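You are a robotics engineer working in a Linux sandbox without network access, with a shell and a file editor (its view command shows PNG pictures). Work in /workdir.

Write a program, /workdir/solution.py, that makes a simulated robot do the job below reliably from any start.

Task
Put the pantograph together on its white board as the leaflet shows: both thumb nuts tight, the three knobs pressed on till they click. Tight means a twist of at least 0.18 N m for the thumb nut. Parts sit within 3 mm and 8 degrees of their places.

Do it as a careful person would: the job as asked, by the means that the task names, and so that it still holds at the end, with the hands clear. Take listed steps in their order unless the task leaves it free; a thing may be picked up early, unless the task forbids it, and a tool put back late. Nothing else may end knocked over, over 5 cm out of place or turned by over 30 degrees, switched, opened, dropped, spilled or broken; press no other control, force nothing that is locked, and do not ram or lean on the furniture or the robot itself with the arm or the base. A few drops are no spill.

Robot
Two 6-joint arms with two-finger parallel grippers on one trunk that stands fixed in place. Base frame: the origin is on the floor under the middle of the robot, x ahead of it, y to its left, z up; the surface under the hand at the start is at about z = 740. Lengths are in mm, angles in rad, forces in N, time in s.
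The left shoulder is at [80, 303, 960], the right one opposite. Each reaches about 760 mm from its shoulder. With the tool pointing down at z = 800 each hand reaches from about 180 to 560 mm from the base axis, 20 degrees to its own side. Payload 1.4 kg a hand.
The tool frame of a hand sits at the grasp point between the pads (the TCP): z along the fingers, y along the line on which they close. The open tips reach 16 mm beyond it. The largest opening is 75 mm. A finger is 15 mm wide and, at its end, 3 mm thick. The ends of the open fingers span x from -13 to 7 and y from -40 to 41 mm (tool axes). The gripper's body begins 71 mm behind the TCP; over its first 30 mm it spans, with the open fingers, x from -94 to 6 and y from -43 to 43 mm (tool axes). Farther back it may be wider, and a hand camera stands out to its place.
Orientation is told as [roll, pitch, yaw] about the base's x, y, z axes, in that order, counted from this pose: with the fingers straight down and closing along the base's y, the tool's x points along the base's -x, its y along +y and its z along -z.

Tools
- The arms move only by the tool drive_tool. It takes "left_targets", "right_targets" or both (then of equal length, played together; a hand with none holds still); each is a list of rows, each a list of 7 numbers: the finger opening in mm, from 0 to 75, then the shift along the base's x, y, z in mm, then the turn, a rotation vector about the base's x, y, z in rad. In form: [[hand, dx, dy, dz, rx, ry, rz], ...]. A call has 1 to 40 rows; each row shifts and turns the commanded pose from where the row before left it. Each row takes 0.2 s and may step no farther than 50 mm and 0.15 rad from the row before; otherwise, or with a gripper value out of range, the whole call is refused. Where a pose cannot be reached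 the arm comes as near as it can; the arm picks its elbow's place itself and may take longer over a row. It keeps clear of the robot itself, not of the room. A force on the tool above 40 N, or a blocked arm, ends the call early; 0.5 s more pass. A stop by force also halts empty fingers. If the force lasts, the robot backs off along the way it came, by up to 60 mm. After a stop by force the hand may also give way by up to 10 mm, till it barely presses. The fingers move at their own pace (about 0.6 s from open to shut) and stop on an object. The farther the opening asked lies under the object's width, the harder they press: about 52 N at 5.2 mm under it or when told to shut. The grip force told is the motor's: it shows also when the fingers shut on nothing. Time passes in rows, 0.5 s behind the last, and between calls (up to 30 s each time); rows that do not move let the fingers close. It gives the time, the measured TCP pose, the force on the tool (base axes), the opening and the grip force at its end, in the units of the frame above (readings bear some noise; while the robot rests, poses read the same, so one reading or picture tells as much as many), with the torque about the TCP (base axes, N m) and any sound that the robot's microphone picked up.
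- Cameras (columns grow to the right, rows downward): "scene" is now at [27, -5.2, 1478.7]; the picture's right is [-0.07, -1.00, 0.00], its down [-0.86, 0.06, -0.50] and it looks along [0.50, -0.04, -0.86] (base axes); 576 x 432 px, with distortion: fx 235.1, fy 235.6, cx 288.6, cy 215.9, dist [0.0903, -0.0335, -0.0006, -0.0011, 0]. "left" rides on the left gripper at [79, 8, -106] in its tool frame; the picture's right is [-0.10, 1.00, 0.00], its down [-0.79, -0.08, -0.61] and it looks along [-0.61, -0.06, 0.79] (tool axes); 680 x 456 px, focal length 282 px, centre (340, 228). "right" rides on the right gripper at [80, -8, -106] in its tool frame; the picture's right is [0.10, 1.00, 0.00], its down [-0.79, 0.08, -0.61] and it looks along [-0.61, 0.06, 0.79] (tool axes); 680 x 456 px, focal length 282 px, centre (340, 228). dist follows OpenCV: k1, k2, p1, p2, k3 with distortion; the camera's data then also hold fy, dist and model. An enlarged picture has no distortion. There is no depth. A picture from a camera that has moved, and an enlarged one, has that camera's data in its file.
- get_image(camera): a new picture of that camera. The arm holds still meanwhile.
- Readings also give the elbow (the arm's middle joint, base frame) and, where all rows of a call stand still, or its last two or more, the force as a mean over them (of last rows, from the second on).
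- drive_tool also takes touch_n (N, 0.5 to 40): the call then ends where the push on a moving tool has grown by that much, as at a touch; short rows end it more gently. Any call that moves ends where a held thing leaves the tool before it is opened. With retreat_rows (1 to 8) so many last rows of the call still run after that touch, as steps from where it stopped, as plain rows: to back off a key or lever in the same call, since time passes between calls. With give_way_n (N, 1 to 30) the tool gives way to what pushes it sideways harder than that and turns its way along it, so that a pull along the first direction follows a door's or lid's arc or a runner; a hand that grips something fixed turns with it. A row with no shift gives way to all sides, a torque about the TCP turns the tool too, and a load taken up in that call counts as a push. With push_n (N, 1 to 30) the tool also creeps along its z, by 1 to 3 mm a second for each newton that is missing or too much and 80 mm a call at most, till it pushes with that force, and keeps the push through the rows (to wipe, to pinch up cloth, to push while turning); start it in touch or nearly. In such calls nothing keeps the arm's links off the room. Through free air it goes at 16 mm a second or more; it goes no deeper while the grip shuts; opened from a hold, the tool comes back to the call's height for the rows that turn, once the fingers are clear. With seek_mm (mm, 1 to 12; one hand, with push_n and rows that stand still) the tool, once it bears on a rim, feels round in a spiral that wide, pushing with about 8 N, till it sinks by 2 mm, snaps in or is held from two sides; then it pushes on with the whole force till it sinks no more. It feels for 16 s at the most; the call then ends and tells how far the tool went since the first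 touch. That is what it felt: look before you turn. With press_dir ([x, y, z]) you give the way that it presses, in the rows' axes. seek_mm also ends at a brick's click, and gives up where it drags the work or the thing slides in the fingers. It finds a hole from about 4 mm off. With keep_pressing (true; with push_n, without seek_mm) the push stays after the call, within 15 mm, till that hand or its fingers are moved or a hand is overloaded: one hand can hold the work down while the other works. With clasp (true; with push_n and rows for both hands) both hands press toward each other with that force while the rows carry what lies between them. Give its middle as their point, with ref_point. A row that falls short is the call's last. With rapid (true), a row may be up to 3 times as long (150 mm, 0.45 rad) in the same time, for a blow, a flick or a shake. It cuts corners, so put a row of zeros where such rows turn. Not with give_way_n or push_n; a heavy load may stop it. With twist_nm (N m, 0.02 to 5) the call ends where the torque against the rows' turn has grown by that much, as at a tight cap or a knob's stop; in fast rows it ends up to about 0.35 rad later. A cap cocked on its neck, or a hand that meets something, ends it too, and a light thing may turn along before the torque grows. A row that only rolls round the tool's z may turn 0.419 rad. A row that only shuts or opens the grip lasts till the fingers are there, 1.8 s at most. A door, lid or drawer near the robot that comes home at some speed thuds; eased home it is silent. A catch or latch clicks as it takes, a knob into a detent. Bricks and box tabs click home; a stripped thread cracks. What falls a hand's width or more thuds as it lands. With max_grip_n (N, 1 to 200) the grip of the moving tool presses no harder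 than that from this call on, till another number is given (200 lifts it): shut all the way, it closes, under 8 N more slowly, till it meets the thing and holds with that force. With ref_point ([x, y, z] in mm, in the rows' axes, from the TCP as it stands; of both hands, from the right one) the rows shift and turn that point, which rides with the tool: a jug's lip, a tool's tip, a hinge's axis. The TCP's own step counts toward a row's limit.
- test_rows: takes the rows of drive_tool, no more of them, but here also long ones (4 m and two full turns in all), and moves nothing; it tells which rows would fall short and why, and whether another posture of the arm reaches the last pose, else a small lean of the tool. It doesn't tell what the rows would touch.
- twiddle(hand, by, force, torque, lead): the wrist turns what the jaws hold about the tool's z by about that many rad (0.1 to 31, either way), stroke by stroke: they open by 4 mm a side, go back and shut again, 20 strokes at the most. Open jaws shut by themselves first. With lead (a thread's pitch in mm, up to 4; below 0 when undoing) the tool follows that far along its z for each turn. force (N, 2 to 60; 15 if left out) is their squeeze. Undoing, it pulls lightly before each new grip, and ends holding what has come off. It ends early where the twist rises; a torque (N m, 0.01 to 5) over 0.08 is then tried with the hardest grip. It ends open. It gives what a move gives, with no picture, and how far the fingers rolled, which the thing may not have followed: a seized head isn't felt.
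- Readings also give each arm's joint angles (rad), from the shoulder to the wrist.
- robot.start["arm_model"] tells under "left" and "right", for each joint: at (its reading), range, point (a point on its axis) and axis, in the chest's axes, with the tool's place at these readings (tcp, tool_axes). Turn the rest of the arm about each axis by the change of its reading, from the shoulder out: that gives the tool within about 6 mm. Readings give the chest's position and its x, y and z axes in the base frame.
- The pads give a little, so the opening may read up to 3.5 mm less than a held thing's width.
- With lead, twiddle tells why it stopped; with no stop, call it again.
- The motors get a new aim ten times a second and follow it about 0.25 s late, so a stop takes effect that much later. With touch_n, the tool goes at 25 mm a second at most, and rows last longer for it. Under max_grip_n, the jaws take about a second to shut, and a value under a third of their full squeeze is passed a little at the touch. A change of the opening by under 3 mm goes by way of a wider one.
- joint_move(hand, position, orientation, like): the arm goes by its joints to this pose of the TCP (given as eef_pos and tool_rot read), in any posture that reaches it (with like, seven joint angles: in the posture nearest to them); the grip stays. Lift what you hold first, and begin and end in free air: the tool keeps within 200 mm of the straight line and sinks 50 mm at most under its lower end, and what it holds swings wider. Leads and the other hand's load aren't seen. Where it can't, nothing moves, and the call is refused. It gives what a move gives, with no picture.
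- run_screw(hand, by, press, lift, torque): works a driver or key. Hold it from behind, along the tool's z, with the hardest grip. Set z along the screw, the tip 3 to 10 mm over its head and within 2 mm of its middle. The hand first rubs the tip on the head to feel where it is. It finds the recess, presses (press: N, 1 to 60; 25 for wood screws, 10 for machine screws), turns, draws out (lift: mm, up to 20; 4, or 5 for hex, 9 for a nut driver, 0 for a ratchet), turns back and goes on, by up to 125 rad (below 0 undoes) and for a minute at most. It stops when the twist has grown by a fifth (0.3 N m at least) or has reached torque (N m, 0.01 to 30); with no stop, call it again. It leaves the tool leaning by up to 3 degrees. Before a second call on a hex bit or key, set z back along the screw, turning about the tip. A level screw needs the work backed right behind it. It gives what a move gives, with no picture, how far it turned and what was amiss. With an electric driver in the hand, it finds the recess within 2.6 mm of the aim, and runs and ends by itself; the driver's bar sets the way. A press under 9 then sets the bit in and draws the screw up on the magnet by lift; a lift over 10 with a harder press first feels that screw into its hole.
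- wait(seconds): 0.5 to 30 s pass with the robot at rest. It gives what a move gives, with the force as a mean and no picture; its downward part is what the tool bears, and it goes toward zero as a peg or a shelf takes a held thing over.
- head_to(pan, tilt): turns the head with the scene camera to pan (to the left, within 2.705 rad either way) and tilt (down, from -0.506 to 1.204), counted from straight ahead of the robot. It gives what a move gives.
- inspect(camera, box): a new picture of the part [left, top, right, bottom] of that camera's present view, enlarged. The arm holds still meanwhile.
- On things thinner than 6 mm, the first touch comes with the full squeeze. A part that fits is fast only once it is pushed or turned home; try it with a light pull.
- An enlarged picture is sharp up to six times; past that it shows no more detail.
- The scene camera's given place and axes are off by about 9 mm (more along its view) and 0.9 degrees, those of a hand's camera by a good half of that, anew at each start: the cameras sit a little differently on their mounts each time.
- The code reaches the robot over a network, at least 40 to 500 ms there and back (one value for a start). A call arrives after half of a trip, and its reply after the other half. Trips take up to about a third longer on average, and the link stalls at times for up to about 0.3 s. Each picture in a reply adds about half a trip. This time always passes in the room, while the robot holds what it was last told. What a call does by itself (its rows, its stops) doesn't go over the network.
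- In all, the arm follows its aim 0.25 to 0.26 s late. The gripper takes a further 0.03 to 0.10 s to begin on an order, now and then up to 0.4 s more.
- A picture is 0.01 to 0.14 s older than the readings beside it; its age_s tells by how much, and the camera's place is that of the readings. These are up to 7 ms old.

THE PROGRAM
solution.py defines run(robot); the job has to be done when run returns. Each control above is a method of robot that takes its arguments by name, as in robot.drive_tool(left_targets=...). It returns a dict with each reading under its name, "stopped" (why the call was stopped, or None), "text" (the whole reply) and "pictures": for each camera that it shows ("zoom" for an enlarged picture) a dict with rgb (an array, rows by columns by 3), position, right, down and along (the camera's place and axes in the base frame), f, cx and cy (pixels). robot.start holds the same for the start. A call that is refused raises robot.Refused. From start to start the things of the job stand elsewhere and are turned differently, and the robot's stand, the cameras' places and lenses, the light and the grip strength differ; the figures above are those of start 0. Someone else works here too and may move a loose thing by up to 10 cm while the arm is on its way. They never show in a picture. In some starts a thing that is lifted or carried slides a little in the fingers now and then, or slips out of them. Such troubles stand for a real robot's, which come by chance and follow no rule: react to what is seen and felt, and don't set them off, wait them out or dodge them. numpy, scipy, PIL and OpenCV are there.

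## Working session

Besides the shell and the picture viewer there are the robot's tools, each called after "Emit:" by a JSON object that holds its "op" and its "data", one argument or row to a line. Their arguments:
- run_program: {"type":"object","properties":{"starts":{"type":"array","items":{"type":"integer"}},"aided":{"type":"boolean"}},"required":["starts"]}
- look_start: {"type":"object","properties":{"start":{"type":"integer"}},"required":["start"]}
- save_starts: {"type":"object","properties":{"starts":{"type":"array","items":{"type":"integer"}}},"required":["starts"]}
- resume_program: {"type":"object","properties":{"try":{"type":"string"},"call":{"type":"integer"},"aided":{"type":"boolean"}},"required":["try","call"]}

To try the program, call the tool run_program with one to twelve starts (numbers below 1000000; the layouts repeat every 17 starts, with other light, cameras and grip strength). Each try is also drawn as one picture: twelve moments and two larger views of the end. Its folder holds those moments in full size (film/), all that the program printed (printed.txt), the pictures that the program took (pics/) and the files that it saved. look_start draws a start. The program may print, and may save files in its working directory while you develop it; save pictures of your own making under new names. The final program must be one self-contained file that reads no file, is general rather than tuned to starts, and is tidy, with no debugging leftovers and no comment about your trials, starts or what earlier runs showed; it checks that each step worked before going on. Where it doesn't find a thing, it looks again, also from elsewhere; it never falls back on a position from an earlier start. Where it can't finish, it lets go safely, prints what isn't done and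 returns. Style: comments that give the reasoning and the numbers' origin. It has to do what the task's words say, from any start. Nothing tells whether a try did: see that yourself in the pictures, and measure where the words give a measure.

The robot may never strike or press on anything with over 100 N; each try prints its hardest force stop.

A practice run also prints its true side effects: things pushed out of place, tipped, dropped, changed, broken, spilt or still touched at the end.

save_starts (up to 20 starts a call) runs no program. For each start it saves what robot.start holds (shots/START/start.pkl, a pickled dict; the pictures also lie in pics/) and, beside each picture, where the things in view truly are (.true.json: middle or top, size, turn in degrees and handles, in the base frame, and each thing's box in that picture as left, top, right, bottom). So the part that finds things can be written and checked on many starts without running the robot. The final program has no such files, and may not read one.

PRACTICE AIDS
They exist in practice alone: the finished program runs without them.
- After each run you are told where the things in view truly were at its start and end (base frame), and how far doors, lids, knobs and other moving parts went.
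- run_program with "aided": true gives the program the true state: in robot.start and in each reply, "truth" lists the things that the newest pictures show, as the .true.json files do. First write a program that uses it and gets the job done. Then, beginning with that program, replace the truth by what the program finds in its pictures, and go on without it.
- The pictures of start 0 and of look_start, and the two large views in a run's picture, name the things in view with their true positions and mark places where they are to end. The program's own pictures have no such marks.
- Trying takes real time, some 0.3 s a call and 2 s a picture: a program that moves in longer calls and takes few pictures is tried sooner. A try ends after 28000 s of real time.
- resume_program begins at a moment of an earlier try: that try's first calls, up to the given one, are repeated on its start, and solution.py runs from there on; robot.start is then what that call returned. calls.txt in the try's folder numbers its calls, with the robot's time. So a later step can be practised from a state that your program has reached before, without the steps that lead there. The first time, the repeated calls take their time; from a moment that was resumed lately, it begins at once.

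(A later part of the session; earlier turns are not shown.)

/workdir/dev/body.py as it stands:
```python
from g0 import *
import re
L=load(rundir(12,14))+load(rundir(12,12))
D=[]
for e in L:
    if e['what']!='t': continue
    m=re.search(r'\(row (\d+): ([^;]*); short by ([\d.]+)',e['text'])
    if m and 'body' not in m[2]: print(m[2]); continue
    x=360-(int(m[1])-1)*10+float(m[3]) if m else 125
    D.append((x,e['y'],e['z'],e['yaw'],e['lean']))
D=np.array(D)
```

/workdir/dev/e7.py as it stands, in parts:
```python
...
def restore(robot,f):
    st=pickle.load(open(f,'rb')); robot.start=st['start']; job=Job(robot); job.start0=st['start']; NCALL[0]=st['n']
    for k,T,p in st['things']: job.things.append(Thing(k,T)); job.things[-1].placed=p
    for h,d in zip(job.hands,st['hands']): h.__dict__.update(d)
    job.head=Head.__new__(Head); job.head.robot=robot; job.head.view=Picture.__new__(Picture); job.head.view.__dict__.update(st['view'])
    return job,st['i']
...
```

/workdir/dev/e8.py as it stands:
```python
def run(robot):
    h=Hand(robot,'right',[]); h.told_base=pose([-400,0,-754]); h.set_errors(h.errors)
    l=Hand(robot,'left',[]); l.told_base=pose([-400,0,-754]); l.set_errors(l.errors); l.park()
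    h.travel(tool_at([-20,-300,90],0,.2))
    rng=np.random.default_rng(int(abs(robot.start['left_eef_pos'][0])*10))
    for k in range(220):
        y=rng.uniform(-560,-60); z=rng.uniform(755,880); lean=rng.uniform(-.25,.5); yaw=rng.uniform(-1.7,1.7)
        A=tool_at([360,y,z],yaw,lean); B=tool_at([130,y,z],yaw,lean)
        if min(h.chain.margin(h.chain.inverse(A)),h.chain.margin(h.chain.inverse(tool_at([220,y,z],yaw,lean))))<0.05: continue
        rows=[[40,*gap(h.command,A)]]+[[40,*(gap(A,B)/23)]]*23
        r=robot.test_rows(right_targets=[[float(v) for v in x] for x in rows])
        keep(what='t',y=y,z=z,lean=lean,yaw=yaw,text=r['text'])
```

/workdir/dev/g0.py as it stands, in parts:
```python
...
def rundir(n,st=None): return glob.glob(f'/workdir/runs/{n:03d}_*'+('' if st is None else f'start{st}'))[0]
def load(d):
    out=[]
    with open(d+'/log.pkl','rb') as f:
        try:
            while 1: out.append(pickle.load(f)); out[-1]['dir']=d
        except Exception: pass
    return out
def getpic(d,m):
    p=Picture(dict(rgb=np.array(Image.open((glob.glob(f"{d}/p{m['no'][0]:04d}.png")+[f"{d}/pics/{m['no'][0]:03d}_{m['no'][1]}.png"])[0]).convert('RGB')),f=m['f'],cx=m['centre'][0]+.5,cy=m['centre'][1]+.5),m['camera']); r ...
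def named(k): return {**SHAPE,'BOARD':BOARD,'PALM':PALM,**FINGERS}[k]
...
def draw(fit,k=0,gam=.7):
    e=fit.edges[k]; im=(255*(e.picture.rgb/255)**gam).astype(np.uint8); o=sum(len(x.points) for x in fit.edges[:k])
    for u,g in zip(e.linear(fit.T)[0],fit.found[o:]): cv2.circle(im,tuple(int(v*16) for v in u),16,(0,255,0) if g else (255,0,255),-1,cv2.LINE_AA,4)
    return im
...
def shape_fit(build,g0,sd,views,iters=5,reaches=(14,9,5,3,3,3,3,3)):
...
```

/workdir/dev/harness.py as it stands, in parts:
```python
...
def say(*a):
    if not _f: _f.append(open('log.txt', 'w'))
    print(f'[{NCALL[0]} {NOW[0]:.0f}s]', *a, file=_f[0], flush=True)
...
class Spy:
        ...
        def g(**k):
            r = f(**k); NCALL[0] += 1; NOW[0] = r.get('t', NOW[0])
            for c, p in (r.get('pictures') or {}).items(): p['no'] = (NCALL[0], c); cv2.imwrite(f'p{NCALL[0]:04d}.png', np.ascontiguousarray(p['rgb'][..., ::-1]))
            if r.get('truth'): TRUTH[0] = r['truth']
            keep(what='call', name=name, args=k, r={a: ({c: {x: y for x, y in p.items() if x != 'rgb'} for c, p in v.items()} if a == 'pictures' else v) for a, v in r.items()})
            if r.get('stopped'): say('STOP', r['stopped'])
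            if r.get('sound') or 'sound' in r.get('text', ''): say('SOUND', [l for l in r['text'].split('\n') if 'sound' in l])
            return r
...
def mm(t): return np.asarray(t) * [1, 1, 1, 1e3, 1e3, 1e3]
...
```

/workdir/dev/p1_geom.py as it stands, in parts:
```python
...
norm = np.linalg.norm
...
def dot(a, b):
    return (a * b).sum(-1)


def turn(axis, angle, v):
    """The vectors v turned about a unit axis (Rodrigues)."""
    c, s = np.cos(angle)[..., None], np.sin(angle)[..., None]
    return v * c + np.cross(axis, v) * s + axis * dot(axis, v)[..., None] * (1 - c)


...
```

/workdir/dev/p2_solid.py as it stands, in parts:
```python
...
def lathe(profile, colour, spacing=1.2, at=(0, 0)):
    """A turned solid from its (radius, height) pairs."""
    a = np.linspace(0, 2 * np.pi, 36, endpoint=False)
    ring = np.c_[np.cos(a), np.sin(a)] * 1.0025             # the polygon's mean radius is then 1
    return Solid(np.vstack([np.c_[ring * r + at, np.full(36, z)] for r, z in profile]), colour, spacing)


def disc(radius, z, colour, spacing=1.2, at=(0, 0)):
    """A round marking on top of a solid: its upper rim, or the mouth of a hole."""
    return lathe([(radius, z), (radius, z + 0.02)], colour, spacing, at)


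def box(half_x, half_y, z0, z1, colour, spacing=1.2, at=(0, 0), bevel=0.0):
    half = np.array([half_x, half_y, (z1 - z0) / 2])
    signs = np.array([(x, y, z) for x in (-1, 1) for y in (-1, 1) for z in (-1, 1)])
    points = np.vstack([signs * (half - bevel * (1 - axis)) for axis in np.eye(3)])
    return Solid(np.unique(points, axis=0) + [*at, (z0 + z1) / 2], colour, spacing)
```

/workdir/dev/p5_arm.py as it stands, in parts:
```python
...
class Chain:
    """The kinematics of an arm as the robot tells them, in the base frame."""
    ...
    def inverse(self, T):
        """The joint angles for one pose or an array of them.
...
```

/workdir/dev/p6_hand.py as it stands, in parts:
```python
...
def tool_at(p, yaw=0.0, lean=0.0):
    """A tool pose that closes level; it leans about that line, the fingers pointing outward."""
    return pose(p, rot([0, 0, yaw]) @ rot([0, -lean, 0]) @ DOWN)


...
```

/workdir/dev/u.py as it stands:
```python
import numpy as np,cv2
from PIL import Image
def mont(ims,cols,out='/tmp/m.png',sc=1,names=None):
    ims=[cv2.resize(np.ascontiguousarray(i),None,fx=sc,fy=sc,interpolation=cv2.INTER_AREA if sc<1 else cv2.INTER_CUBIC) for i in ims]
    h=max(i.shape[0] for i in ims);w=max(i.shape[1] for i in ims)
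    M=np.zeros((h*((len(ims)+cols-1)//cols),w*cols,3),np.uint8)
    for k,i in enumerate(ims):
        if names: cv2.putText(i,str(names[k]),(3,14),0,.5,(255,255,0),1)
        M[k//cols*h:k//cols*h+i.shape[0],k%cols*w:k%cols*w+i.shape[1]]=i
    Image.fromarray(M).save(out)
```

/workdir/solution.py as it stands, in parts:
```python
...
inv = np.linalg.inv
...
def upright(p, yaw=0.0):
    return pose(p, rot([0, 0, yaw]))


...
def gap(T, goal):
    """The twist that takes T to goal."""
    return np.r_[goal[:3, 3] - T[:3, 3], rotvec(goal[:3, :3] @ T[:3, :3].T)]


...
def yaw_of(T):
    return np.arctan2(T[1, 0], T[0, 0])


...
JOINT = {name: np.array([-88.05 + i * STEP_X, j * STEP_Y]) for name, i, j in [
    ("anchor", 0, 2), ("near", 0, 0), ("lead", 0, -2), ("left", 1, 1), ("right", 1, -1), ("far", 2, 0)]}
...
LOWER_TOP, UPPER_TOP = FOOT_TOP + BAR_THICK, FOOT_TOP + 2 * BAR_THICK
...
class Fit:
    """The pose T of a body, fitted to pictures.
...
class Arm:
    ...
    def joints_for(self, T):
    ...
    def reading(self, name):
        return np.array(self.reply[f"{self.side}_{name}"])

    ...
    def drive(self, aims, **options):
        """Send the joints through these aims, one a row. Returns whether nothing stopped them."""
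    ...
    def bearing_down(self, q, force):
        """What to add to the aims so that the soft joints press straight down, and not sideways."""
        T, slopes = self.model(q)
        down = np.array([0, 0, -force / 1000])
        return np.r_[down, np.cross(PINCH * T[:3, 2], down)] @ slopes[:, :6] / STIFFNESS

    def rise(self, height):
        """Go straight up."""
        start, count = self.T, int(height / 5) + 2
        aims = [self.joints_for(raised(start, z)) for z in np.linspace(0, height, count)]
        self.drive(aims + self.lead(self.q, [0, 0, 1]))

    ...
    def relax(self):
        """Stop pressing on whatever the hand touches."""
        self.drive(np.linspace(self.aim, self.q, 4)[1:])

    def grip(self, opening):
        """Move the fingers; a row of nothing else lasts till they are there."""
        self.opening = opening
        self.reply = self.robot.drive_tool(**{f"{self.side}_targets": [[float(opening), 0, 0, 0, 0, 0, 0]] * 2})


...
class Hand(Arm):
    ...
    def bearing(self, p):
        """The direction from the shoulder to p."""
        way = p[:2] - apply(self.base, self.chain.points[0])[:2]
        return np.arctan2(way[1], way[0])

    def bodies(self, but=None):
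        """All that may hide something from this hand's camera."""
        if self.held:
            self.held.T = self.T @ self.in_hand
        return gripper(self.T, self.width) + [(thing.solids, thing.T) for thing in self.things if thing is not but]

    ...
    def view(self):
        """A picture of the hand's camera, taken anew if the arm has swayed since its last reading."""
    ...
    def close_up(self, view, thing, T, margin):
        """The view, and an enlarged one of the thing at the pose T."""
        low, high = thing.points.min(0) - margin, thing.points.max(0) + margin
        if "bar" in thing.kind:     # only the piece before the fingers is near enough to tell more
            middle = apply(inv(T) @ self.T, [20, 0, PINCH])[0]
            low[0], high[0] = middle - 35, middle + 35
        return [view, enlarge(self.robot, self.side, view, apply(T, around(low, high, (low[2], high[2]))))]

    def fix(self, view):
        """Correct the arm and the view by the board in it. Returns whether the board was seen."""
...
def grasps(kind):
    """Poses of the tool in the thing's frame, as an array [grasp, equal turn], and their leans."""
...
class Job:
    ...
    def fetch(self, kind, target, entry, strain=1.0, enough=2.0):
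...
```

View /tmp/m1.png

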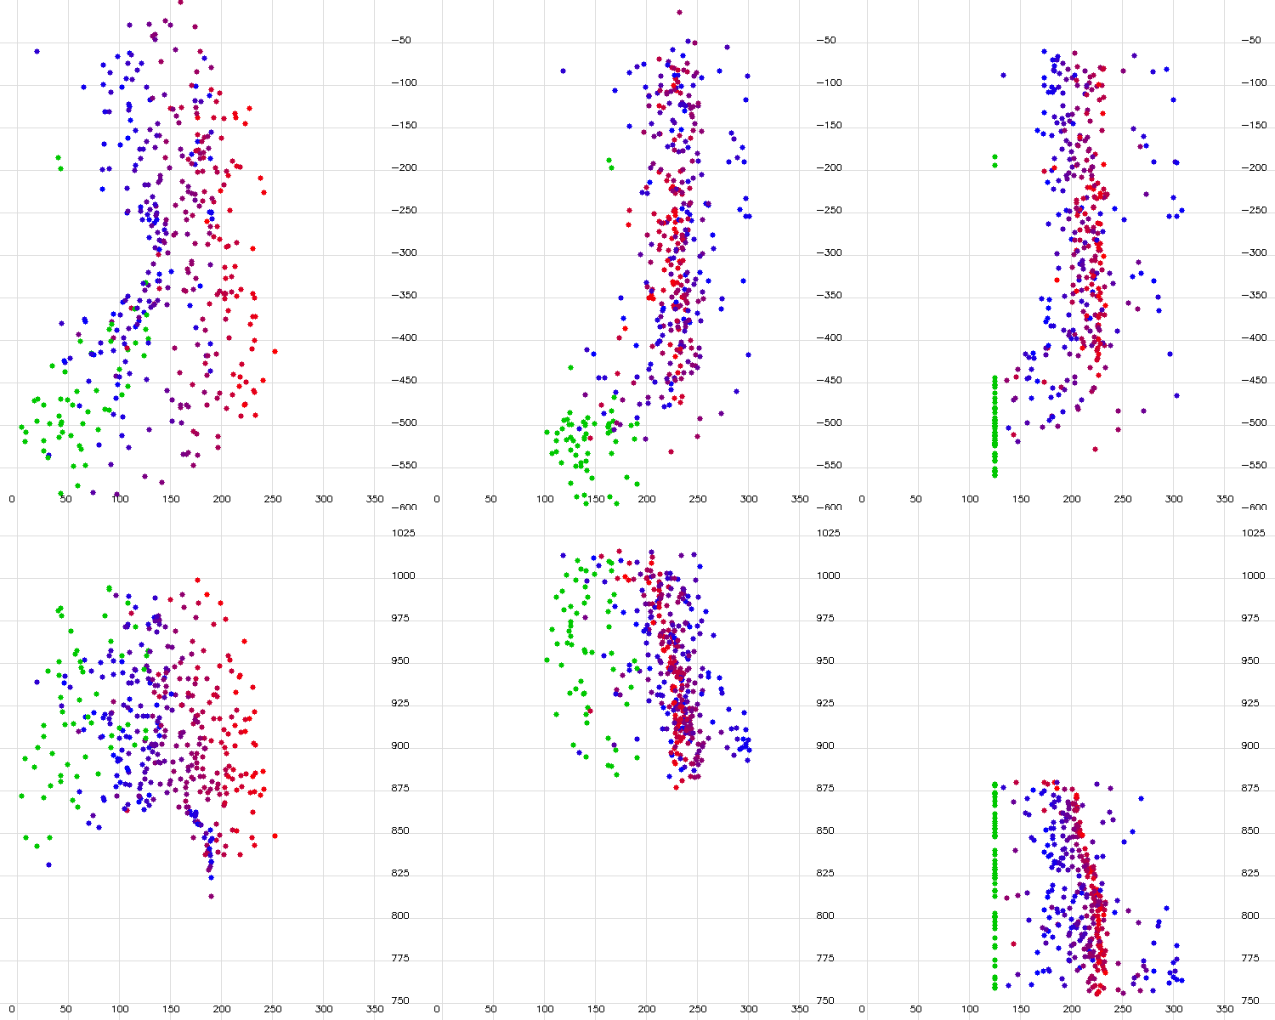

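```bash
cd /workdir/dev; cat > a.py <<'E'
from body import *
from scipy.optimize import least_squares
np.set_printoptions(precision=2)
T=np.array([tool_at(d[:3],d[3],d[4]) for d in D]); hit=D[:,0]>125
def parts(g):
    X0,Y0,Z1,rc,rb,bx,bz,cx,cz,rp,rb2,bx2,bz2,rp2=g
    def plate(p): return norm(np.maximum(np.c_[p[:,0]-X0,abs(p[:,1])-Y0,p[:,2]-Z1],0),axis=1)
    P=lambda v:(T@np.r_[v,1])[:,:3]
    c=P([cx,-8,cz]); b=P([bx,0,bz]); b2=P([bx2,0,bz2])
    ped=lambda p:norm(p[:,:2]-[80,-303],axis=1)
    return np.c_[plate(c)-rc,np.min([plate(b+(b2-b)*s)-rb-(rb2-rb)*s for s in np.linspace(0,1,9)],0),ped(c)-rp,ped(b)-rp2]
def res(g):
    m=parts(g).min(1); return np.r_[np.where(hit,m,np.minimum(m,0)),(g-g0)*.01]
best=None; rng=np.random.default_rng(0)
g0=np.array([150,430,830,35,70,-44,-120,80,-106,60,70,-44,-30,80.])
for k in range(12):
    r=least_squares(res,g0+rng.normal(size=len(g0))*10,loss='soft_l1',f_scale=1)
    if best is None or r.cost<best.cost: best=r
print(best.x,best.cost); e=res(best.x)[:len(D)]; print(np.percentile(e,[0,2,10,25,50,75,90,98,100])); w=parts(best.x).argmin(1); print(np.bincount(w[hit]))
for i in np.argsort(-abs(e))[:14]: print(D[i],round(e[i],1),parts(best.x)[i])
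E
python3 a.py
```

```text
joint 6 at its end (1 is at the shoulder)
joint 6 at its end (1 is at the shoulder)
[247.55 500.77 903.8    0.     0.   -48.94 -99.12  85.14 -77.07  50.6    0.   -13.84  -9.66  80.  ] 1.5002445431046694
[-0.   -0.   -0.   -0.   -0.   -0.   -0.    0.    0.01]
[ 34 314]
[ 139.   -503.2   760.18    0.22    0.36] 0.0 [ 33.53   0.01 184.75 129.74]
[ 238.   -321.51  862.2    -0.55    0.24] 0.0 [ 13.49   0.01  22.58 101.59]
[ 175.   -417.73  785.04   -0.55   -0.08] -0.0 [ -0.    -0.    32.83 123.16]
[ 148.   -519.78  766.75    0.59    0.14] -0.0 [ 79.    -0.   226.24 139.83]
[ 227.   -371.05  793.03   -1.4     0.03] -0.0 [ -0.    -0.    75.19 111.77]
[ 227.   -339.45  756.07    1.53   -0.17] -0.0 [ -0.    -0.   135.88  72.08]
[ 187.   -501.55  796.19    0.87   -0.  ] -0.0 [ 71.02  -0.   224.53 132.24]
[ 229.   -404.92  782.27   -1.38    0.13] -0.0 [ -0.    -0.    73.34 126.99]
[ 207.   -481.43  797.59    0.94   -0.16] -0.0 [ 42.9   -0.   206.73 128.13]
[ 226.   -398.26  804.31    1.55   -0.15] -0.0 [ -0.    -0.   176.28  70.49]
[ 222.   -456.46  780.1     0.87    0.15] -0.0 [ 34.11  -0.   196.75 127.68]
[ 198.   -370.09  775.34    0.27    0.19] -0.0 [-0.   -0.   53.83 77.7 ]
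[214.   -83.99 777.42  -0.8    0.03] -0.0 [ -0.    -0.   233.54 169.46]
[ 230.   -153.2   793.69   -1.15    0.27] -0.0 [ -0.    -0.   209.99 125.62]
```

```bash
cd /workdir/dev; cat > a.py <<'E'
from body import *
from scipy.optimize import least_squares
np.set_printoptions(precision=2)
T=np.array([tool_at(d[:3],d[3],d[4]) for d in D]); hit=D[:,0]>125
def parts(g):
    X0,Y0,Z1,rc,cx,cz,rp=g[:7]
    def plate(p):
        d=np.c_[p[:,0]-X0,abs(p[:,1])-Y0,p[:,2]-Z1]; return norm(np.maximum(d,0),axis=1)+np.minimum(d.max(1),0)
    P=lambda v:(T@np.r_[v,1])[:,:3]
    c=P([cx,-8,cz])
    ped=lambda p:norm(p[:,:2]-[80,-303],axis=1)
    return np.array([plate(c)-rc,ped(c)-rp]+[plate(P([x,0,z]))-r for x,z,r in g[7:].reshape(-1,3)]).T
def res(g):
    m=parts(g).min(1); return np.r_[np.where(hit,m,np.minimum(m,0)),(g-g0)*.02]
best=None; rng=np.random.default_rng(0)
g0=np.array([165,430,830,25,80,-106,60,-44,-120,60,-44,-80,60,-20,-30,40.])
for k in range(16):
    r=least_squares(res,g0+rng.normal(size=len(g0))*10,loss='soft_l1',f_scale=1)
    if best is None or r.cost<best.cost: best=r
print(best.x,best.cost); e=res(best.x)[:len(D)]; print(np.percentile(e,[0,2,10,25,50,75,90,98,100])); w=parts(best.x).argmin(1); print(np.bincount(w[hit]))
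for i in np.argsort(-abs(e))[:14]: print(D[i],round(e[i],1),parts(best.x)[i])
E
python3 a.py
```

```text
joint 6 at its end (1 is at the shoulder)
joint 6 at its end (1 is at the shoulder)
[ 193.98  441.77  874.6   -10.69   85.28 -112.03   60.27  -27.95 -113.56   35.08  -35.15  -67.23   40.01  -27.95  -16.28   21.67] 1528.1334008220326
[-40.3  -21.88  -9.95  -3.8    0.     2.1    4.4    9.39  26.97]
[ 30  37  10 194  77]
[ 159.   -420.05  798.63   -0.31   -0.02] -40.3 [ 48.35  39.08   1.96 -40.3  -29.75]
[ 177.   -214.84  812.13   -0.01    0.13] -27.4 [ 47.97  20.48  18.72 -27.43 -13.11]
[ 144.   -470.71  868.2    -0.69   -0.23] 27.0 [132.79  77.88  81.05  39.05  26.97]
[ 202.   -145.96  809.89    0.13    0.46] -25.3 [  8.39  72.76  14.35 -25.31   3.99]
[ 175.   -417.73  785.04   -0.55   -0.08] -24.8 [ 39.35  25.05 -10.37 -24.8  -15.88]
[ 164.   -421.19  845.87   -0.17    0.02] -24.4 [ 92.28  50.81  50.28  -0.69 -24.44]
[ 148.   -519.78  766.75    0.59    0.14] 23.9 [151.56 219.57  36.99  23.87  42.14]
[ 178.   -362.49  792.42   -0.01    0.04] -23.2 [ 37.46   6.81  -1.82 -23.23 -10.3 ]
[204.   -88.78 812.8   -0.17   0.47] -22.4 [  9.65 167.28  16.92 -22.39   5.54]
[ 167.   -448.35  779.59   -0.05   -0.11] -22.4 [ 38.59  89.98 -13.42 -22.38 -13.16]
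[ 161.   -434.06  847.13   -0.29    0.09] -21.9 [ 86.71  52.04  53.14   2.77 -21.9 ]
[ 173.   -157.11  768.72    0.07   -0.07] -21.5 [ 22.27  73.09 -19.67 -21.54 -13.76]
[ 175.   -409.61  793.     -0.58   -0.15] -21.4 [ 52.73  23.42  -2.83 -21.43 -15.49]
[ 167.   -153.72  767.94    0.01   -0.19] -19.8 [ 30.14  82.42 -13.19 -19.79 -18.14]
```

```bash
cd /workdir/dev; cat > a.py <<'E'
from body import *
from scipy.optimize import least_squares
np.set_printoptions(precision=2)
T=np.array([tool_at(d[:3],d[3],d[4]) for d in D]); hit=D[:,0]>125
def parts(g):
    X0,Y0,Z1,rc,cx,cz,rp,r,Z0,cy=g[:10]
    def plate(p):
        d=np.stack([p[...,0]-X0,abs(p[...,1])-Y0,np.maximum(p[...,2]-Z1,Z0-p[...,2])],-1); return norm(np.maximum(d,0),axis=-1)+np.minimum(d.max(-1),0)
    P=lambda v:np.asarray(v)@T[:,:3,:3].transpose(0,2,1)+T[:,None,:3,3]
    c=P([[cx,-8+cy,cz],[cx,-8-cy,cz]])
    ped=lambda p:norm(p[...,:2]-[80,-303],axis=-1)
    k=g[10:].reshape(-1,3)
    segs=[np.vstack([np.linspace(a,b,12)*[1,s,1] for s in(-1,1)]) for a,b in zip(k,k[1:])]
    return np.array([plate(c).min(1)-rc,ped(c).min(1)-rp]+[plate(P(s)).min(1)-r for s in segs]).T
def res(g):
    m=parts(g).min(1); return np.r_[np.where(hit,m,np.minimum(m,0)),(g-g0)*.02]
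best=None; rng=np.random.default_rng(0)
g0=np.array([165,430,830,25,80,-106,60,10,800,5, 0,56,-120, 0,56,-60, 0,40,-30, 0,22,16.])
for k in range(12):
    r=least_squares(res,g0+rng.normal(size=len(g0))*8,loss='soft_l1',f_scale=1,max_nfev=100)
    if best is None or r.cost<best.cost: best=r
print(best.x,best.cost); e=res(best.x)[:len(D)]; print(np.percentile(e,[0,2,10,25,50,75,90,98,100])); w=parts(best.x).argmin(1); print(np.bincount(w[hit]))
for i in np.argsort(-abs(e))[:14]: print(D[i],round(e[i],1),parts(best.x)[i])
E
time python3 a.py
```

```text
joint 6 at its end (1 is at the shoulder)
joint 6 at its end (1 is at the shoulder)
[ 155.56  427.97  853.34   24.93   83.69 -123.01   58.56   13.9   799.1     1.41  -95.49   57.2   -53.56    3.39   58.33  -55.76    2.68   41.18  -10.49    2.53   37.91   10.93] 354.5176934529249
[-16.34  -6.9   -1.34  -0.58   0.     0.55   1.29   8.61  16.73]
[ 36  38 114  87  73]
[ 200.   -398.79  799.02   -0.18    0.23] 16.7 [21.44 24.83 17.33 16.73 19.91]
[ 230.   -364.53  820.11   -0.48    0.34] -16.3 [ 30.34 -16.34  19.69  19.52  36.07]
[ 226.   -382.83  807.36   -0.73    0.44] -13.9 [  5.13 -13.85  -1.9   -1.9   23.88]
[ 229.   -251.48  816.3     0.2     0.24] -11.5 [ 37.42 -11.54  34.58  34.58  46.45]
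[ 210.   -244.95  814.83    0.07   -0.06] 11.2 [64.39 11.18 39.26 35.56 34.66]
[ 210.   -354.68  800.06   -0.33    0.08] -10.4 [ 37.44 -10.38  14.38  14.38  24.02]
[ 175.   -417.73  785.04   -0.55   -0.08] 10.2 [35.82 27.72 25.95 10.16 10.16]
[ 225.   -282.52  835.97   -0.25    0.01] 9.9 [79.99  9.93 50.26 41.63 42.8 ]
[ 231.   -403.45  856.39   -0.57    0.28] 9.5 [73.77  9.49 50.42 36.18 36.82]
[ 215.   -232.01  813.94    0.56    0.2 ] -9.2 [39.85 -9.24  8.03  6.67 19.7 ]
[ 125.   -452.35  847.63   -1.65    0.47] -9.2 [40.89 -9.15 28.52 -0.46  0.35]
[ 190.   -455.02  861.94   -1.13    0.36] 9.0 [69.32  9.   53.48 28.93 28.46]
[ 209.   -247.61  770.88   -0.13    0.08] 8.9 [ 8.88  9.82 24.28 24.28 34.16]
[ 220.   -406.25  814.05   -0.67    0.39] -8.7 [18.03 -8.7   2.98  2.15 20.48]
real	0m27.962s
user	0m23.661s
sys	0m4.291s
```

```bash
cd /workdir/dev; ls ../shots/0 ../shots/0/pics; cat > a.py <<'E'
import json,glob
for s in range(17):
    seen={}
    for f in glob.glob(f'../shots/{s}/pics/*.true.json'):
        j=json.load(open(f)); j=j if isinstance(j,list) else j.get('things',j)
        for t in j: seen[(t['name'],tuple(t['centre']))]=1
    print(s,[(n,c[:2]) for n,c in seen if (c[0]<250 and abs(c[1])<560 and n.split()[-1] in 'foot knob nut weight holder bar'.split()) or 'board' in n or ('long bar'==n and c[0]<370)])
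E
python3 a.py
```

```text
../shots/0:
pics
start.pkl

../shots/0/pics:
000_left.json
000_left.png
000_left.true.json
000_right.json
000_right.png
000_right.true.json
000_scene.json
000_scene.png
000_scene.true.json
0 []
1 []
2 []
3 [('long bar', (333.0, 272.0)), ('long bar', (353.0, 375.0)), ('pivot knob', (241.0, -362.0))]
4 []
5 []
6 []
7 [('threaded foot', (229.0, -279.0)), ('long bar', (350.0, 411.0)), ('long bar', (369.0, 513.0)), ('thumb nut', (236.0, -114.0)), ('pantograph board', (347.0, 140.0))]
8 [('threaded foot', (249.0, -352.0)), ('long bar', (348.0, 235.0)), ('long bar', (343.0, 339.0)), ('ring weight', (212.0, -541.0))]
9 [('pivot foot', (199.0, -239.0)), ('long bar', (323.0, 262.0)), ('long bar', (357.0, 360.0)), ('pivot knob', (205.0, -354.0))]
10 [('pantograph board', (447.0, 40.0))]
11 [('threaded foot', (188.0, -237.0)), ('long bar', (350.0, 487.0))]
12 [('long bar', (335.0, 313.0)), ('thumb nut', (227.0, -409.0)), ('pivot knob', (204.0, -252.0)), ('anchor knob', (242.0, -349.0)), ('pantograph board', (347.0, 40.0))]
13 []
14 [('pivot foot', (246.0, -316.0)), ('pivot foot', (197.0, -448.0)), ('long bar', (362.0, 345.0)), ('thumb nut', (199.0, -378.0)), ('pantograph board', (347.0, -60.0))]
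15 []
16 [('pantograph board', (447.0, 90.0))]
```

```bash
cd /workdir/dev; sed -i 's/y=rng.uniform(-560,-60); z=rng.uniform(755,880); lean=rng.uniform(-.25,.5); yaw=rng.uniform(-1.7,1.7)/y=rng.uniform(-400,-200); z=rng.uniform(755,880); lean=rng.uniform(-.5,.45); yaw=rng.uniform(-.8,.8)/; s/range(220)/range(400)/' e8.py; cat p[1-9]_*.py e8.py harness.py > ../solution.py
```

```text
(no output)
```

Emit:
{"op": "run_program", "data": {
  "starts": [11],
  "aided": true
}}

```text
start 11: the program ran to its end; ended at 43 s after 401 calls; force stops 0; side effects: none; picture: runs/013_start11/film.png
truly, at the start (base frame, mm): threaded foot middle [529.0, -334.0, 765.0], turned 88.0 degrees; threaded foot middle [188.0, -237.0, 765.0], turned -99.0 degrees; pivot foot middle [279.0, -290.0, 765.0], turned 109.0 degrees; pivot foot middle [283.0, -353.0, 765.0], turned -109.0 degrees; long bar middle [375.0, 385.0, 756.0], turned 14.0 degrees; short bar middle [362.0, 436.0, 756.0], turned 14.0 degrees; long bar middle [350.0, 487.0, 756.0], turned 14.0 degrees; short bar middle [338.0, 537.0, 756.0], turned 14.0 degrees; lead holder middle [403.0, -230.0, 782.0], turned -114.0 degrees; ring weight middle [523.0, -113.0, 745.0], turned -136.0 degrees; thumb nut middle [345.0, -156.0, 748.0], turned -37.0 degrees; thumb nut middle [473.0, -316.0, 748.0], turned 85.0 degrees; pivot knob middle [405.0, -168.0, 749.0], turned 179.0 degrees; pivot knob middle [534.0, -263.0, 749.0], turned -45.0 degrees; anchor knob middle [420.0, -300.0, 749.0], turned 85.0 degrees; holder block middle [403.0, -230.0, 762.0], turned -114.0 degrees
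truly, at the end (base frame, mm): threaded foot middle [529.0, -334.0, 765.0], turned 88.0 degrees; threaded foot middle [188.0, -237.0, 765.0], turned -99.0 degrees; pivot foot middle [279.0, -290.0, 765.0], turned 109.0 degrees; pivot foot middle [283.0, -353.0, 765.0], turned -109.0 degrees; long bar middle [375.0, 385.0, 756.0], turned 14.0 degrees; short bar middle [362.0, 436.0, 756.0], turned 14.0 degrees; long bar middle [350.0, 487.0, 756.0], turned 14.0 degrees; short bar middle [338.0, 537.0, 756.0], turned 14.0 degrees; lead holder middle [403.0, -230.0, 782.0], turned -114.0 degrees; ring weight middle [523.0, -113.0, 745.0], turned -136.0 degrees; thumb nut middle [345.0, -156.0, 748.0], turned -37.0 degrees; thumb nut middle [473.0, -316.0, 748.0], turned 85.0 degrees; pivot knob middle [405.0, -168.0, 749.0], turned 179.0 degrees; pivot knob middle [534.0, -263.0, 749.0], turned -45.0 degrees; anchor knob middle [420.0, -300.0, 749.0], turned 85.0 degrees; holder block middle [403.0, -230.0, 762.0], turned -114.0 degrees
```

```bash
cd /workdir/dev; sed -i 's/^L=load(rundir(12,14))+load(rundir(12,12))/L=load(rundir(12,14))+load(rundir(12,12))+load(rundir(13))/; s/: print(m\[2\]); continue/: continue/' body.py; cat > a.py <<'E'
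from body import *
from scipy.optimize import least_squares
np.set_printoptions(precision=2)
T=np.array([tool_at(d[:3],d[3],d[4]) for d in D]); hit=D[:,0]>125
ch=Chain(L[0]['start'],'right'); print(ch.points,ch.axes,ch.at); Q=ch.inverse(T)
sw=Q[:,0]-ch.at[0]; S=ch.points[0]+turn(ch.axes[0],sw,ch.points[1]-ch.points[0]); A=turn(ch.axes[0],sw,ch.axes[1])
def parts(g):
    X0,Y0,Z1,Z0,r,rp,zp,rs,ls,ds=g[:10]
    def plate(p):
        d=np.stack([p[...,0]-X0,abs(p[...,1])-Y0,np.maximum(p[...,2]-Z1,Z0-p[...,2])],-1); return norm(np.maximum(d,0),axis=-1)+np.minimum(d.max(-1),0)
    P=lambda v:np.asarray(v)@T[:,:3,:3].transpose(0,2,1)+T[:,None,:3,3]
    cx,cz,cy,rc,cx2,cz2=g[10:16]
    c=P([[x,-8+s*cy,z] for s in(-1,0,1) for x,z in((cx,cz),(cx2,cz2))])
    def ped(p):
        d=np.stack([norm(p[...,:2]-ch.points[0,:2],axis=-1)-rp,p[...,2]-zp],-1); return norm(np.maximum(d,0),axis=-1)+np.minimum(d.max(-1),0)
    def sh(p):
        v=p-S[:,None]-[0,0,ds]; a=dot(v,A[:,None]).clip(-ls,ls); return norm(v-a[...,None]*A[:,None],axis=-1)-rs
    k=g[16:].reshape(-1,3)
    segs=[np.vstack([np.linspace(a,b,8)*[1,s,1] for s in(-1,1)]) for a,b in zip(k,k[1:])]
    return np.array([plate(c).min(1)-rc,ped(c).min(1)-rc,sh(c).min(1)-rc]+[plate(P(s)).min(1)-r for s in segs]).T
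def res(g):
    m=parts(g).min(1); return np.r_[np.where(hit,m,np.minimum(m,0)),(g-g0)*.02]
best=None; rng=np.random.default_rng(0)
g0=np.array([157,430,853,800,12,45,920,45,15,0, 91,-97,15,12,95,-125, -95,57,-54, 3,58,-56, 3,41,-10, 3,38,11.])
for k in range(6):
    r=least_squares(res,g0+rng.normal(size=len(g0))*5,loss='soft_l1',f_scale=1,max_nfev=80)
    if best is None or r.cost<best.cost: best=r
print(best.x,best.cost); e=res(best.x)[:len(D)]; print(np.percentile(e,[0,2,10,25,50,75,90,98,100])); w=parts(best.x).argmin(1); print(np.bincount(w[hit]))
for i in np.argsort(-abs(e))[:10]: print(D[i],round(e[i],1),parts(best.x)[i])
E
time python3 a.py
```

```text
[[  59.9 -299.9  919. ]
 [  79.8 -301.4  959.9]
 [  97.4 -302.7 1223.3]
 [ 347.6 -322.  1198.2]
 [ 387.3 -325.  1124.3]
 [ 348.  -321.7 1088.9]] [[ 0.    0.    1.  ]
 [ 0.08  1.    0.  ]
 [ 0.08  1.    0.  ]
 [ 0.08  1.    0.  ]
 [-1.    0.08 -0.  ]
 [ 0.    0.01 -1.  ]] [-0.08  0.07  1.84  1.23  1.56 -0.09]
[ 158.43  429.94  854.24  796.23   11.03   39.19  919.85   43.56    0.      0.15   79.13 -111.77    4.27   16.95   89.5  -122.93  -98.41   56.86  -52.03    3.4    58.22  -56.15    2.02   39.78   -5.37    2.42   38.45
   12.88] 484.0988924799165
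[-8.08 -2.75 -1.38 -0.58  0.    0.61  1.39  5.61 16.26]
[ 82  28 102 160 173 202]
[ 200.   -398.79  799.02   -0.18    0.23] 16.3 [18.61 29.86 33.81 16.78 16.26 21.14]
[ 233.   -330.02  810.04    0.16    0.36] 15.1 [15.07 16.42 28.02 31.8  31.8  53.33]
[ 210.   -229.44  793.53   -0.21    0.22] 13.4 [14.32 33.45 40.13 13.36 13.36 29.24]
[ 229.   -353.46  795.04   -0.08    0.26] 11.5 [11.53 14.04 26.62 37.36 37.36 53.13]
[ 175.   -417.73  785.04   -0.55   -0.08] 10.5 [31.34 34.92 25.02 26.75 10.51 10.51]
[ 205.   -242.49  817.17   -0.2     0.29] 9.5 [30.08 17.45 19.9  11.26  9.55 24.17]
[ 195.   -208.93  804.21   -0.02    0.21] 9.4 [25.55 28.02 28.9   9.4   9.4  21.48]
[ 180.   -294.06  773.52   -0.27   -0.13] -8.1 [23.18 -8.08  0.65 -1.24 -1.24  8.7 ]
[ 204.   -399.91  784.65   -0.46    0.15] 7.6 [11.89 16.24 25.62  7.88  7.64 15.41]
[ 208.   -329.97  824.7     0.29    0.38] 7.6 [27.53 18.84 24.84 12.37  7.59 23.45]
real	0m22.102s
user	0m19.174s
sys	0m2.886s
```

```bash
cd /workdir/dev; sed -n '1,/^def begin/p' e7.py | sed '$d' > ck.py; cat > e9.py <<'E'
def run(robot):
    job,i0=restore(robot,'/workdir/runs/011_start0/state8.pkl')
    target=upright([*JOINT['right'],UPPER_TOP])
    hand,thing,goal=job.fetch('thumb nut',target,12,enough=14)
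    z=(hand.T@hand.in_hand)[2,3]; say('z',z)
    G=grasps('thumb nut')[0][3,0]; b=hand.bearing(target[:3,3])
    N=hand.T@hand.in_hand; y0=yaw_of(hand.T@inv(G)); say('yaw',y0-b)
    at=lambda z,y:hand.joints_for(upright([*JOINT['right'],z],y)@G)
    def look():
        v=hand.view(); hand.fix(v); T=upright([*JOINT['right'],z])
        f=Fit(hand.close_up(v,thing,T,8),thing.solids,T,[1,1,3,.02,.02,0],hand.bodies(thing)); say('nut',f.support,mm(gap(target,f.T)),mm(f.doubt)); return f.T[2,3]
    look()
    for k in range(24):
        ys=np.linspace(y0,b-1.6,int((y0-b+1.6)/.14)+2)
        aims=[at(z-.5,y) for y in ys]; aims=[a+hand.bearing_down(a,2) for a in aims]
        ok=hand.drive(aims,**(dict(twist_nm=.15) if k else {}))
        say('stroke',k,ok,'yaw',yaw_of(hand.T@inv(G))-b,'z',(hand.T@inv(G))[:3,3]-target[:3,3],(hand.q-hand.aim)*1e3,hand.reading('moment')*100,hand.width,hand.reading('finger_force'))
        hand.held=None; hand.relax(); hand.opening=38; hand.drive([hand.aim]*3,max_grip_n=15)
        if not ok: break
        y0=b+1.6
        hand.drive([at(z+.5,y) for y in np.linspace(b-1.6,y0,24)])
        z=look()
        hand.grip(0)
    z=look()
    hand.drive([at(z+.5,y) for y in np.linspace(yaw_of(hand.T@inv(G)),b+.8,24)],max_grip_n=200)
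    hand.grip(0)
    for y in b+.8-.025*np.arange(24):
        hand.drive([at(z,y)]*3); say('tight',round(y-b,3),round(yaw_of(hand.T@inv(G))-b,3),(hand.q-hand.aim)*1e3,hand.reading('moment')*100,hand.width)
    hand.relax(); hand.grip(43); look(); hand.rise(40); look()
E
cat p[1-9]_*.py ck.py e9.py harness.py > ../solution.py; tail -3 ../runs/011_start0/calls.txt | cut -c1-200
```

```text
353 676.0 s drive_tool
354 676.1 s get_image
355 676.3 s inspect
```

Emit:
{"op": "resume_program", "data": {
  "try": "011_start0",
  "call": 355,
  "aided": true
}}

```text
start 0: the program ran to its end; ended at 1001 s after 172 calls; force stops 0; side effects: none; picture: runs/014_start0/film.png
truly, at the start (base frame, mm): threaded foot middle [333.0, -417.0, 765.0], turned -76.0 degrees; threaded foot middle [484.0, -352.0, 765.0], turned 39.0 degrees; pivot foot middle [342.0, -471.0, 765.0], turned 64.0 degrees; pivot foot middle [449.0, -406.0, 765.0], turned 64.0 degrees; long bar middle [509.0, 238.0, 756.0], turned 10.0 degrees; short bar middle [500.0, 289.0, 756.0], turned 10.0 degrees; long bar middle [492.0, 340.0, 756.0], turned 10.0 degrees; short bar middle [483.0, 392.0, 756.0], turned 10.0 degrees; lead holder middle [574.0, -387.0, 782.0], turned -99.0 degrees; ring weight middle [302.0, -356.0, 745.0], turned 57.0 degrees; thumb nut middle [681.0, -420.0, 748.0], turned 154.0 degrees; thumb nut middle [410.0, -461.0, 748.0], turned 54.0 degrees; pivot knob middle [292.0, -287.0, 749.0], turned -11.0 degrees; pivot knob middle [401.0, -357.0, 749.0], turned 10.0 degrees; anchor knob middle [393.0, -406.0, 749.0], turned -72.0 degrees; bar rest middle [496.0, 315.0, 746.0], turned -80.0 degrees
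truly, at the end (base frame, mm): threaded foot middle [453.0, -137.0, 779.0], turned -2.0 degrees; threaded foot middle [453.0, 17.0, 779.0], turned 90.0 degrees; pivot foot middle [359.0, -60.0, 779.0], turned -180.0 degrees; pivot foot middle [547.0, -60.0, 779.0], turned 90.0 degrees; long bar middle [453.0, 17.0, 779.0], turned -40.0 degrees; short bar middle [405.0, -99.0, 778.0], turned -40.0 degrees; long bar middle [452.0, -137.0, 787.0], turned -141.0 degrees; short bar middle [406.0, -22.0, 788.0], turned 39.0 degrees; lead holder middle [574.0, -387.0, 782.0], turned -99.0 degrees; ring weight middle [302.0, -356.0, 745.0], turned 57.0 degrees; thumb nut middle [453.0, -137.0, 800.0], turned 9.0 degrees; pivot knob middle [292.0, -287.0, 749.0], turned -11.0 degrees; pivot knob middle [401.0, -357.0, 749.0], turned 10.0 degrees; anchor knob middle [393.0, -406.0, 749.0], turned -72.0 degrees; pantograph board middle [447.0, -60.0, 767.0], turned -90.0 degrees; brass collar middle [367.0, 620.0, 744.0], turned 63.0 degrees
```

```bash
cd /workdir/runs; cut -c1-200 014_start0/log.txt
```

```text
[355 0s] PLAN thumb nut right [ -37. -401.  -14.] [  6.4 -77.8  38. ] 0.22 [ 1.9 -0. ] [1.7 0. ]
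[358 683s] sight thumb nut 0.81 456 [-3.1 -4.1  4.9 -0.6  2.5 -0. ] [0.2 0.1 0.3]
[361 688s] sight thumb nut 0.89 456 [ 0.5  1.  -0.8 -1.8  4.3  0. ] [0.2 0.1 0.2]
[366 695s] at grasp [ 0.9 -0.3  0.  -2.4 -0.3 -1.8]
[367 696s] width 25.6 51.9
[371 705s] measure True 0.95 404 [ 1.7 -0.3  1.1  5.2  7.4 -0.4] [0.2 0.1 0.2 3.9 3.8 7.5] 25.6
[376 719s] aside [-1.3 -1.6  1.8 -2.7  2.4 -1.6]
[385 739s] entered [-0.2 -0.2 -1.8 -3.8  3.3 -1.3] [0.2 0.3 3.2]
[388 745s] down [ -0.5  -1.9 -12.7  -1.1  11.1  -0.9] [-1.7 -0.6  7.9]
[388 745s] z 50.727197716734835
[388 745s] yaw -0.06541327721353968
[390 745s] nut 0.9354838709677419 [ 0.9  0.5 13.9  3.5 -7.1  0. ] [0.2 0.1 0.2 4.1 3.8 0. ]
[391 748s] stroke 0 True yaw -1.5927310328890218 z [-1.1  0.6 10.9] [ 5.9 -8.2 -3.1 -2.1  6.8 -1.4] [ 3. -7.  1.] 25.6 51.8
[398 758s] nut 0.8051948051948052 [ 0.8 -1.3  9.1 -6.5 -2.3  0. ] [0.2 0.2 0.2 4.  4.4 0. ]
[400 765s] stroke 1 True yaw -1.589571909832418 z [ 0.4 -0.2 15.3] [  6.4 -21.4 -15.   17.4  14.9  -4.2] [3. 2. 5.] 25.9 11.1
[405 773s] nut 0.8138528138528138 [ 0.9 -1.4  8.6 -7.7 -2.3  0. ] [0.1 0.2 0.2 3.9 4.3 0. ]
[407 781s] stroke 2 True yaw -1.5857107308307772 z [ 0.2 -0.2 14.6] [  6.1 -25.9  -7.2   9.5  13.7  -8.5] [-2.  5.  2.] 25.6 13.0
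[412 789s] nut 0.8239130434782609 [ 0.9 -1.4  7.8 -7.6 -0.1  0. ] [0.2 0.2 0.2 3.9 4.3 0. ]
[414 797s] stroke 3 True yaw -1.591778405288012 z [ 0.9 -0.5 13.6] [  5.6 -20.7 -14.7  15.8  15.6  -2.7] [-3.  1.  9.] 25.6 13.2
[421 806s] nut 0.8260869565217391 [ 0.9 -1.4  7.2 -7.4 -0.4  0. ] [0.1 0.2 0.2 3.9 4.2 0. ]
[423 814s] stroke 4 True yaw -1.5802800923301952 z [ 0.6  0.4 12.8] [  8.1 -24.3  -8.    6.5  15.8 -12. ] [0. 3. 6.] 25.6 13.1
[428 822s] nut 0.7978260869565217 [ 1.1 -1.3  6.4 -6.7  1.2  0. ] [0.2 0.2 0.2 4.  4.4 0. ]
[430 829s] stroke 5 True yaw -1.5858874803000467 z [ 1.1  0.8 11.4] [  7.9 -21.  -11.1   7.7  14.4  -6.4] [-5.  3.  3.] 25.6 14.0
[435 837s] nut 0.8260869565217391 [ 1.  -1.4  5.9 -7.  -0.4  0. ] [0.2 0.2 0.2 4.  4.3 0. ]
[437 845s] stroke 6 True yaw -1.5896298595407756 z [-0.9  1.8 11.4] [ 10.3 -24.4  -7.   10.7  10.7  -0.1] [-1.  6.  3.] 25.6 14.0
[442 853s] nut 0.6130434782608696 [ 1.5 -0.8  5.1 -5.8  6.8  0. ] [0.2 0.3 0.3 4.4 5.1 0. ]
[444 861s] stroke 7 True yaw -1.5858761401100412 z [-0.5  0.4 10. ] [  8.4 -20.9 -10.6  13.2  14.   -5.9] [1. 0. 6.] 25.6 12.5
[449 869s] nut 0.8108695652173913 [ 1.  -1.6  4.7 -7.7 -0.7  0. ] [0.2 0.2 0.2 4.  4.4 0. ]
[451 877s] stroke 8 True yaw -1.5840995424899242 z [-0.3  0.1 10.1] [  8.6 -24.3  -6.7   9.6  16.4  -7.5] [-4.  1.  1.] 25.6 12.0
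[456 885s] nut 0.7760869565217391 [ 1.2 -1.5  4.1 -9.1  4.2  0. ] [0.1 0.2 0.2 4.1 4.5 0. ]
[458 892s] stroke 9 True yaw -1.5881894262971594 z [0.2 1.4 9.2] [ 12.3 -23.8  -7.    7.3  19.    0.4] [1. 6. 5.] 25.6 12.7
[463 900s] nut 0.8065217391304348 [ 1.  -1.4  3.4 -7.   0.6  0. ] [0.2 0.2 0.2 4.  4.3 0. ]
[465 908s] stroke 10 True yaw -1.5831185459512565 z [-0.9 -0.1  7.3] [  7.5 -22.4  -3.4   5.7  13.9  -9.6] [3. 0. 4.] 25.6 12.5
[470 916s] nut 0.7891304347826087 [ 1.  -1.5  2.9 -9.5  1.1  0. ] [0.2 0.2 0.2 4.  4.3 0. ]
[472 924s] stroke 11 True yaw -1.5881849568498028 z [ 0.1 -0.4  8.1] [  8.3 -21.1 -11.3  14.   18.9  -3.6] [2. 1. 4.] 25.6 11.8
[479 934s] nut 0.7869565217391304 [ 0.9 -1.6  2.3 -9.   0.5  0. ] [0.1 0.2 0.2 4.  4.3 0. ]
[481 941s] stroke 12 True yaw -1.5858544068025227 z [-0.2  1.   6.8] [  7.2 -19.5 -11.2  11.4   9.4  -7.2] [ 0. -2.  4.] 25.9 14.7
[488 951s] nut 0.7782608695652173 [ 1.  -1.7  1.9 -8.3 -0.3  0. ] [0.2 0.2 0.2 4.1 4.3 0. ]
[490 957s] STOP stopped in row 18 (right hand): the held thing left the tool; the commanded pose is now the measured one
[490 957s] stroke 13 False yaw -0.43816921880651916 z [19.9 -2.2  3.9] [ 0.  -0.   0.  -0.1  0.  -0. ] [-3.  0. -4.] 10.1 0.1
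[494 960s] nut 0.808695652173913 [-2.4 -0.   2.  -0.4  8.6  0. ] [0.2 0.1 0.2 4.7 3.8 0. ]
[497 968s] tight 0.8 0.801 [ 5.7 -6.9  9.7 -0.5 24.2  0.4] [-2. -6.  1.] 25.6
[498 969s] tight 0.775 0.787 [  5.9  -6.3   8.6   1.8  22.4 -10.4] [-4. -6.  5.] 25.6
[499 970s] tight 0.75 0.778 [  6.1  -5.8   7.6   4.   19.4 -26.1] [-5. -4.  8.] 25.6
[500 972s] tight 0.725 0.759 [  6.3  -5.3   6.6   6.1  19.3 -31.8] [-5. -5. 14.] 25.6
[501 973s] tight 0.7 0.741 [  6.6  -4.9   5.6   9.1  18.2 -38.5] [-2. -7. 17.] 25.6
[502 974s] tight 0.675 0.715 [  8.8  -2.4   2.6   8.9  21.  -36.1] [-7. -3. 17.] 25.6
[503 975s] tight 0.65 0.692 [  9.1  -4.    3.7  10.6  20.7 -37.7] [-5. -3. 19.] 25.6
[504 976s] tight 0.625 0.673 [  9.3  -3.5   2.8  13.2  19.3 -43.2] [-7. -4. 19.] 25.6
[505 978s] tight 0.6 0.648 [  7.6  -1.1   2.   12.7  18.9 -44.7] [-8. -6. 28.] 25.6
[506 979s] tight 0.575 0.625 [  7.9  -0.8   1.1  14.   19.4 -46.2] [-8. -3. 23.] 25.6
[507 980s] tight 0.55 0.602 [ 10.1  -0.4   0.3  14.2  18.8 -46.7] [-5. -7. 27.] 25.6
[508 981s] tight 0.525 0.581 [ 10.4  -0.   -0.4  15.3  17.1 -50.1] [-5. -1. 32.] 25.6
[509 982s] tight 0.5 0.558 [ 10.7   0.3  -1.1  16.3  17.4 -51.5] [ 1.  5. 32.] 25.6
[510 984s] tight 0.475 0.534 [ 11.    0.6  -1.8  18.1  17.7 -52.9] [ 6. 12. 34.] 25.6
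[511 985s] tight 0.45 0.512 [ 11.3   0.9  -2.4  18.7  16.8 -55.3] [ 4. 15. 35.] 25.6
[512 986s] tight 0.425 0.493 [ 11.5   1.2  -3.1  19.3  14.9 -60.6] [ 5. 10. 40.] 25.6
[513 987s] tight 0.4 0.469 [ 11.8   1.4  -3.6  21.6  16.  -61.9] [ 3. 11. 44.] 25.6
[514 988s] tight 0.375 0.446 [ 10.1   1.7  -4.2  20.9  14.  -65.2] [ 7. 13. 45.] 25.6
[515 990s] tight 0.35 0.427 [ 10.4   1.9  -4.7  23.   13.  -70.4] [ 2. 10. 46.] 25.6
[516 991s] tight 0.325 0.402 [ 10.7   2.1  -5.1  22.9  11.  -69.6] [ 4. 16. 51.] 25.6
[517 992s] tight 0.3 0.379 [ 10.    2.3  -5.6  22.8  10.8 -72.9] [ 5. 16. 50.] 25.6
[518 993s] tight 0.275 0.355 [  8.3   0.5  -5.9  22.4   9.7 -75.1] [ 3. 16. 49.] 25.9
[519 994s] tight 0.25 0.324 [  8.7   0.6  -6.3  21.    9.5 -69.2] [-3. 18. 49.] 25.9
[520 996s] tight 0.225 0.305 [  9.    0.8  -6.6  20.3   8.3 -74.4] [ 3. 17. 54.] 25.9
[524 998s] nut 0.9 [-1.7 -1.6  2.1 -2.3 -0.1  0. ] [0.2 0.2 0.2 3.9 3.9 0. ]
[527 1001s] nut 0.8179824561403509 [-1.9 -1.4  2.8 -4.6  3.3  0. ] [0.2 0.2 0.3 5.2 5.2 0. ]
[527 1001s] real 431.6636962890625 cpu 6.805854345999999
```

```bash
cd /workdir/dev; cat > a.py <<'E'
from g0 import *
np.set_printoptions(precision=2)
L=sum((load(rundir(11,s)) for s in (0,1,12,14)),[])+load(rundir(14))
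def views(es,z,sp):
    V=[]
    for e in es:
        V.append(([getpic(e['dir'],m) for m in e['pics']][1:],upright([*e['T'][:2,3],z],yaw_of(e['T'])),sp,[(named(k),T) for k,T in e['others'] if k is not None]))
    return V
ims=[]
for kind,col,g0 in (('pivot foot','red',[11,20,.55,4,49,2.4,2.8,3.44]),('threaded foot','blue',[11,20,.55,4,50,3,2.8,3.65])):
    es=[e for e in L if e['what']=='fit' and e['by']=='check' and e['kind']==kind]
    def build(g): return [box(g[0],g[0],0,g[1],col,.8,bevel=g[2]),lathe([(g[3],g[1]),(g[3],g[4]-g[6]),(g[7],g[4]-g[6]/2),(g[5],g[4])],'any'),disc(g[5],g[4],'any')]
    g,sd,F=shape_fit(build,g0,[.3,.5,.3,.2,1,.3,.5,.3],views(es,0,[1,1,.2,.002,.002,.03]),reaches=(6,4,3,3,3)); print(kind,g,sd,[round(f.support,2) for f in F],[round(f.T[2,3],1) for f in F])
    ims+=[draw(f) for f in F[:2]]
es=[e for e in L if e['what']=='fit' and e['by']=='look'][-4:]
def build(g): return [lathe([(g[0]-g[1], g[2]), (g[0], g[2]+.8), (g[0], g[3]-.8), (g[4], g[3])], "brass"),disc(g[4], g[3], "any", 0.8), disc(g[5], g[3], "hole", 0.6)]
g,sd,F=shape_fit(build,[13.45,.6,4.5,16,12.5,4.3],[.3,.3,1,.5,.3,.3],views(es,38,[1.5,1.5,.2,.002,.002,0]),reaches=(9,6,4,3,3)); print(g,sd,[round(f.support,2) for f in F],[f.T[:3,3] for f in F])
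ims+=[draw(f) for f in F[1::2]]
mont(ims,3,'/tmp/m1.png',.7)
E
python3 a.py
```

```text
pivot foot [10.98 19.73  0.86  3.99 49.22  2.49  2.69  3.44] [0.03 0.23 0.06 0.01 0.18 0.02 0.15 0.04] [np.float64(0.98), np.float64(0.93), np.float64(0.9), np.float64(0.92), np.float64(0.92), np.float64(0.93)] [np.float64(-0.1), np.float64(-0.2), np.float64(0.2), np.float64(0.0), np.float64(0.1), np.float64(-0.0)]
threaded foot [11.1  19.31  0.9   3.96 49.63  3.01  2.1   3.49] [0.04 0.26 0.06 0.01 0.19 0.02 0.12 0.03] [np.float64(0.95), np.float64(0.95), np.float64(0.96), np.float64(0.97), np.float64(0.97), np.float64(0.95), np.float64(0.97)] [np.float64(0.0), np.float64(0.0), np.float64(0.0), np.float64(-0.2), np.float64(-0.0), np.float64(0.1), np.float64(-0.1)]
[13.38  0.56  4.76 16.71 12.47  4.3 ] [0.04 0.05 0.3  0.27 0.03 0.01] [np.float64(0.81), np.float64(0.81), np.float64(0.9), np.float64(0.74)] [array([  6.74, -78.28,  37.97]), array([  5.52, -77.71,  37.95]), array([  5.74, -78.32,  38.07]), array([  5.66, -78.05,  38.09])]
```

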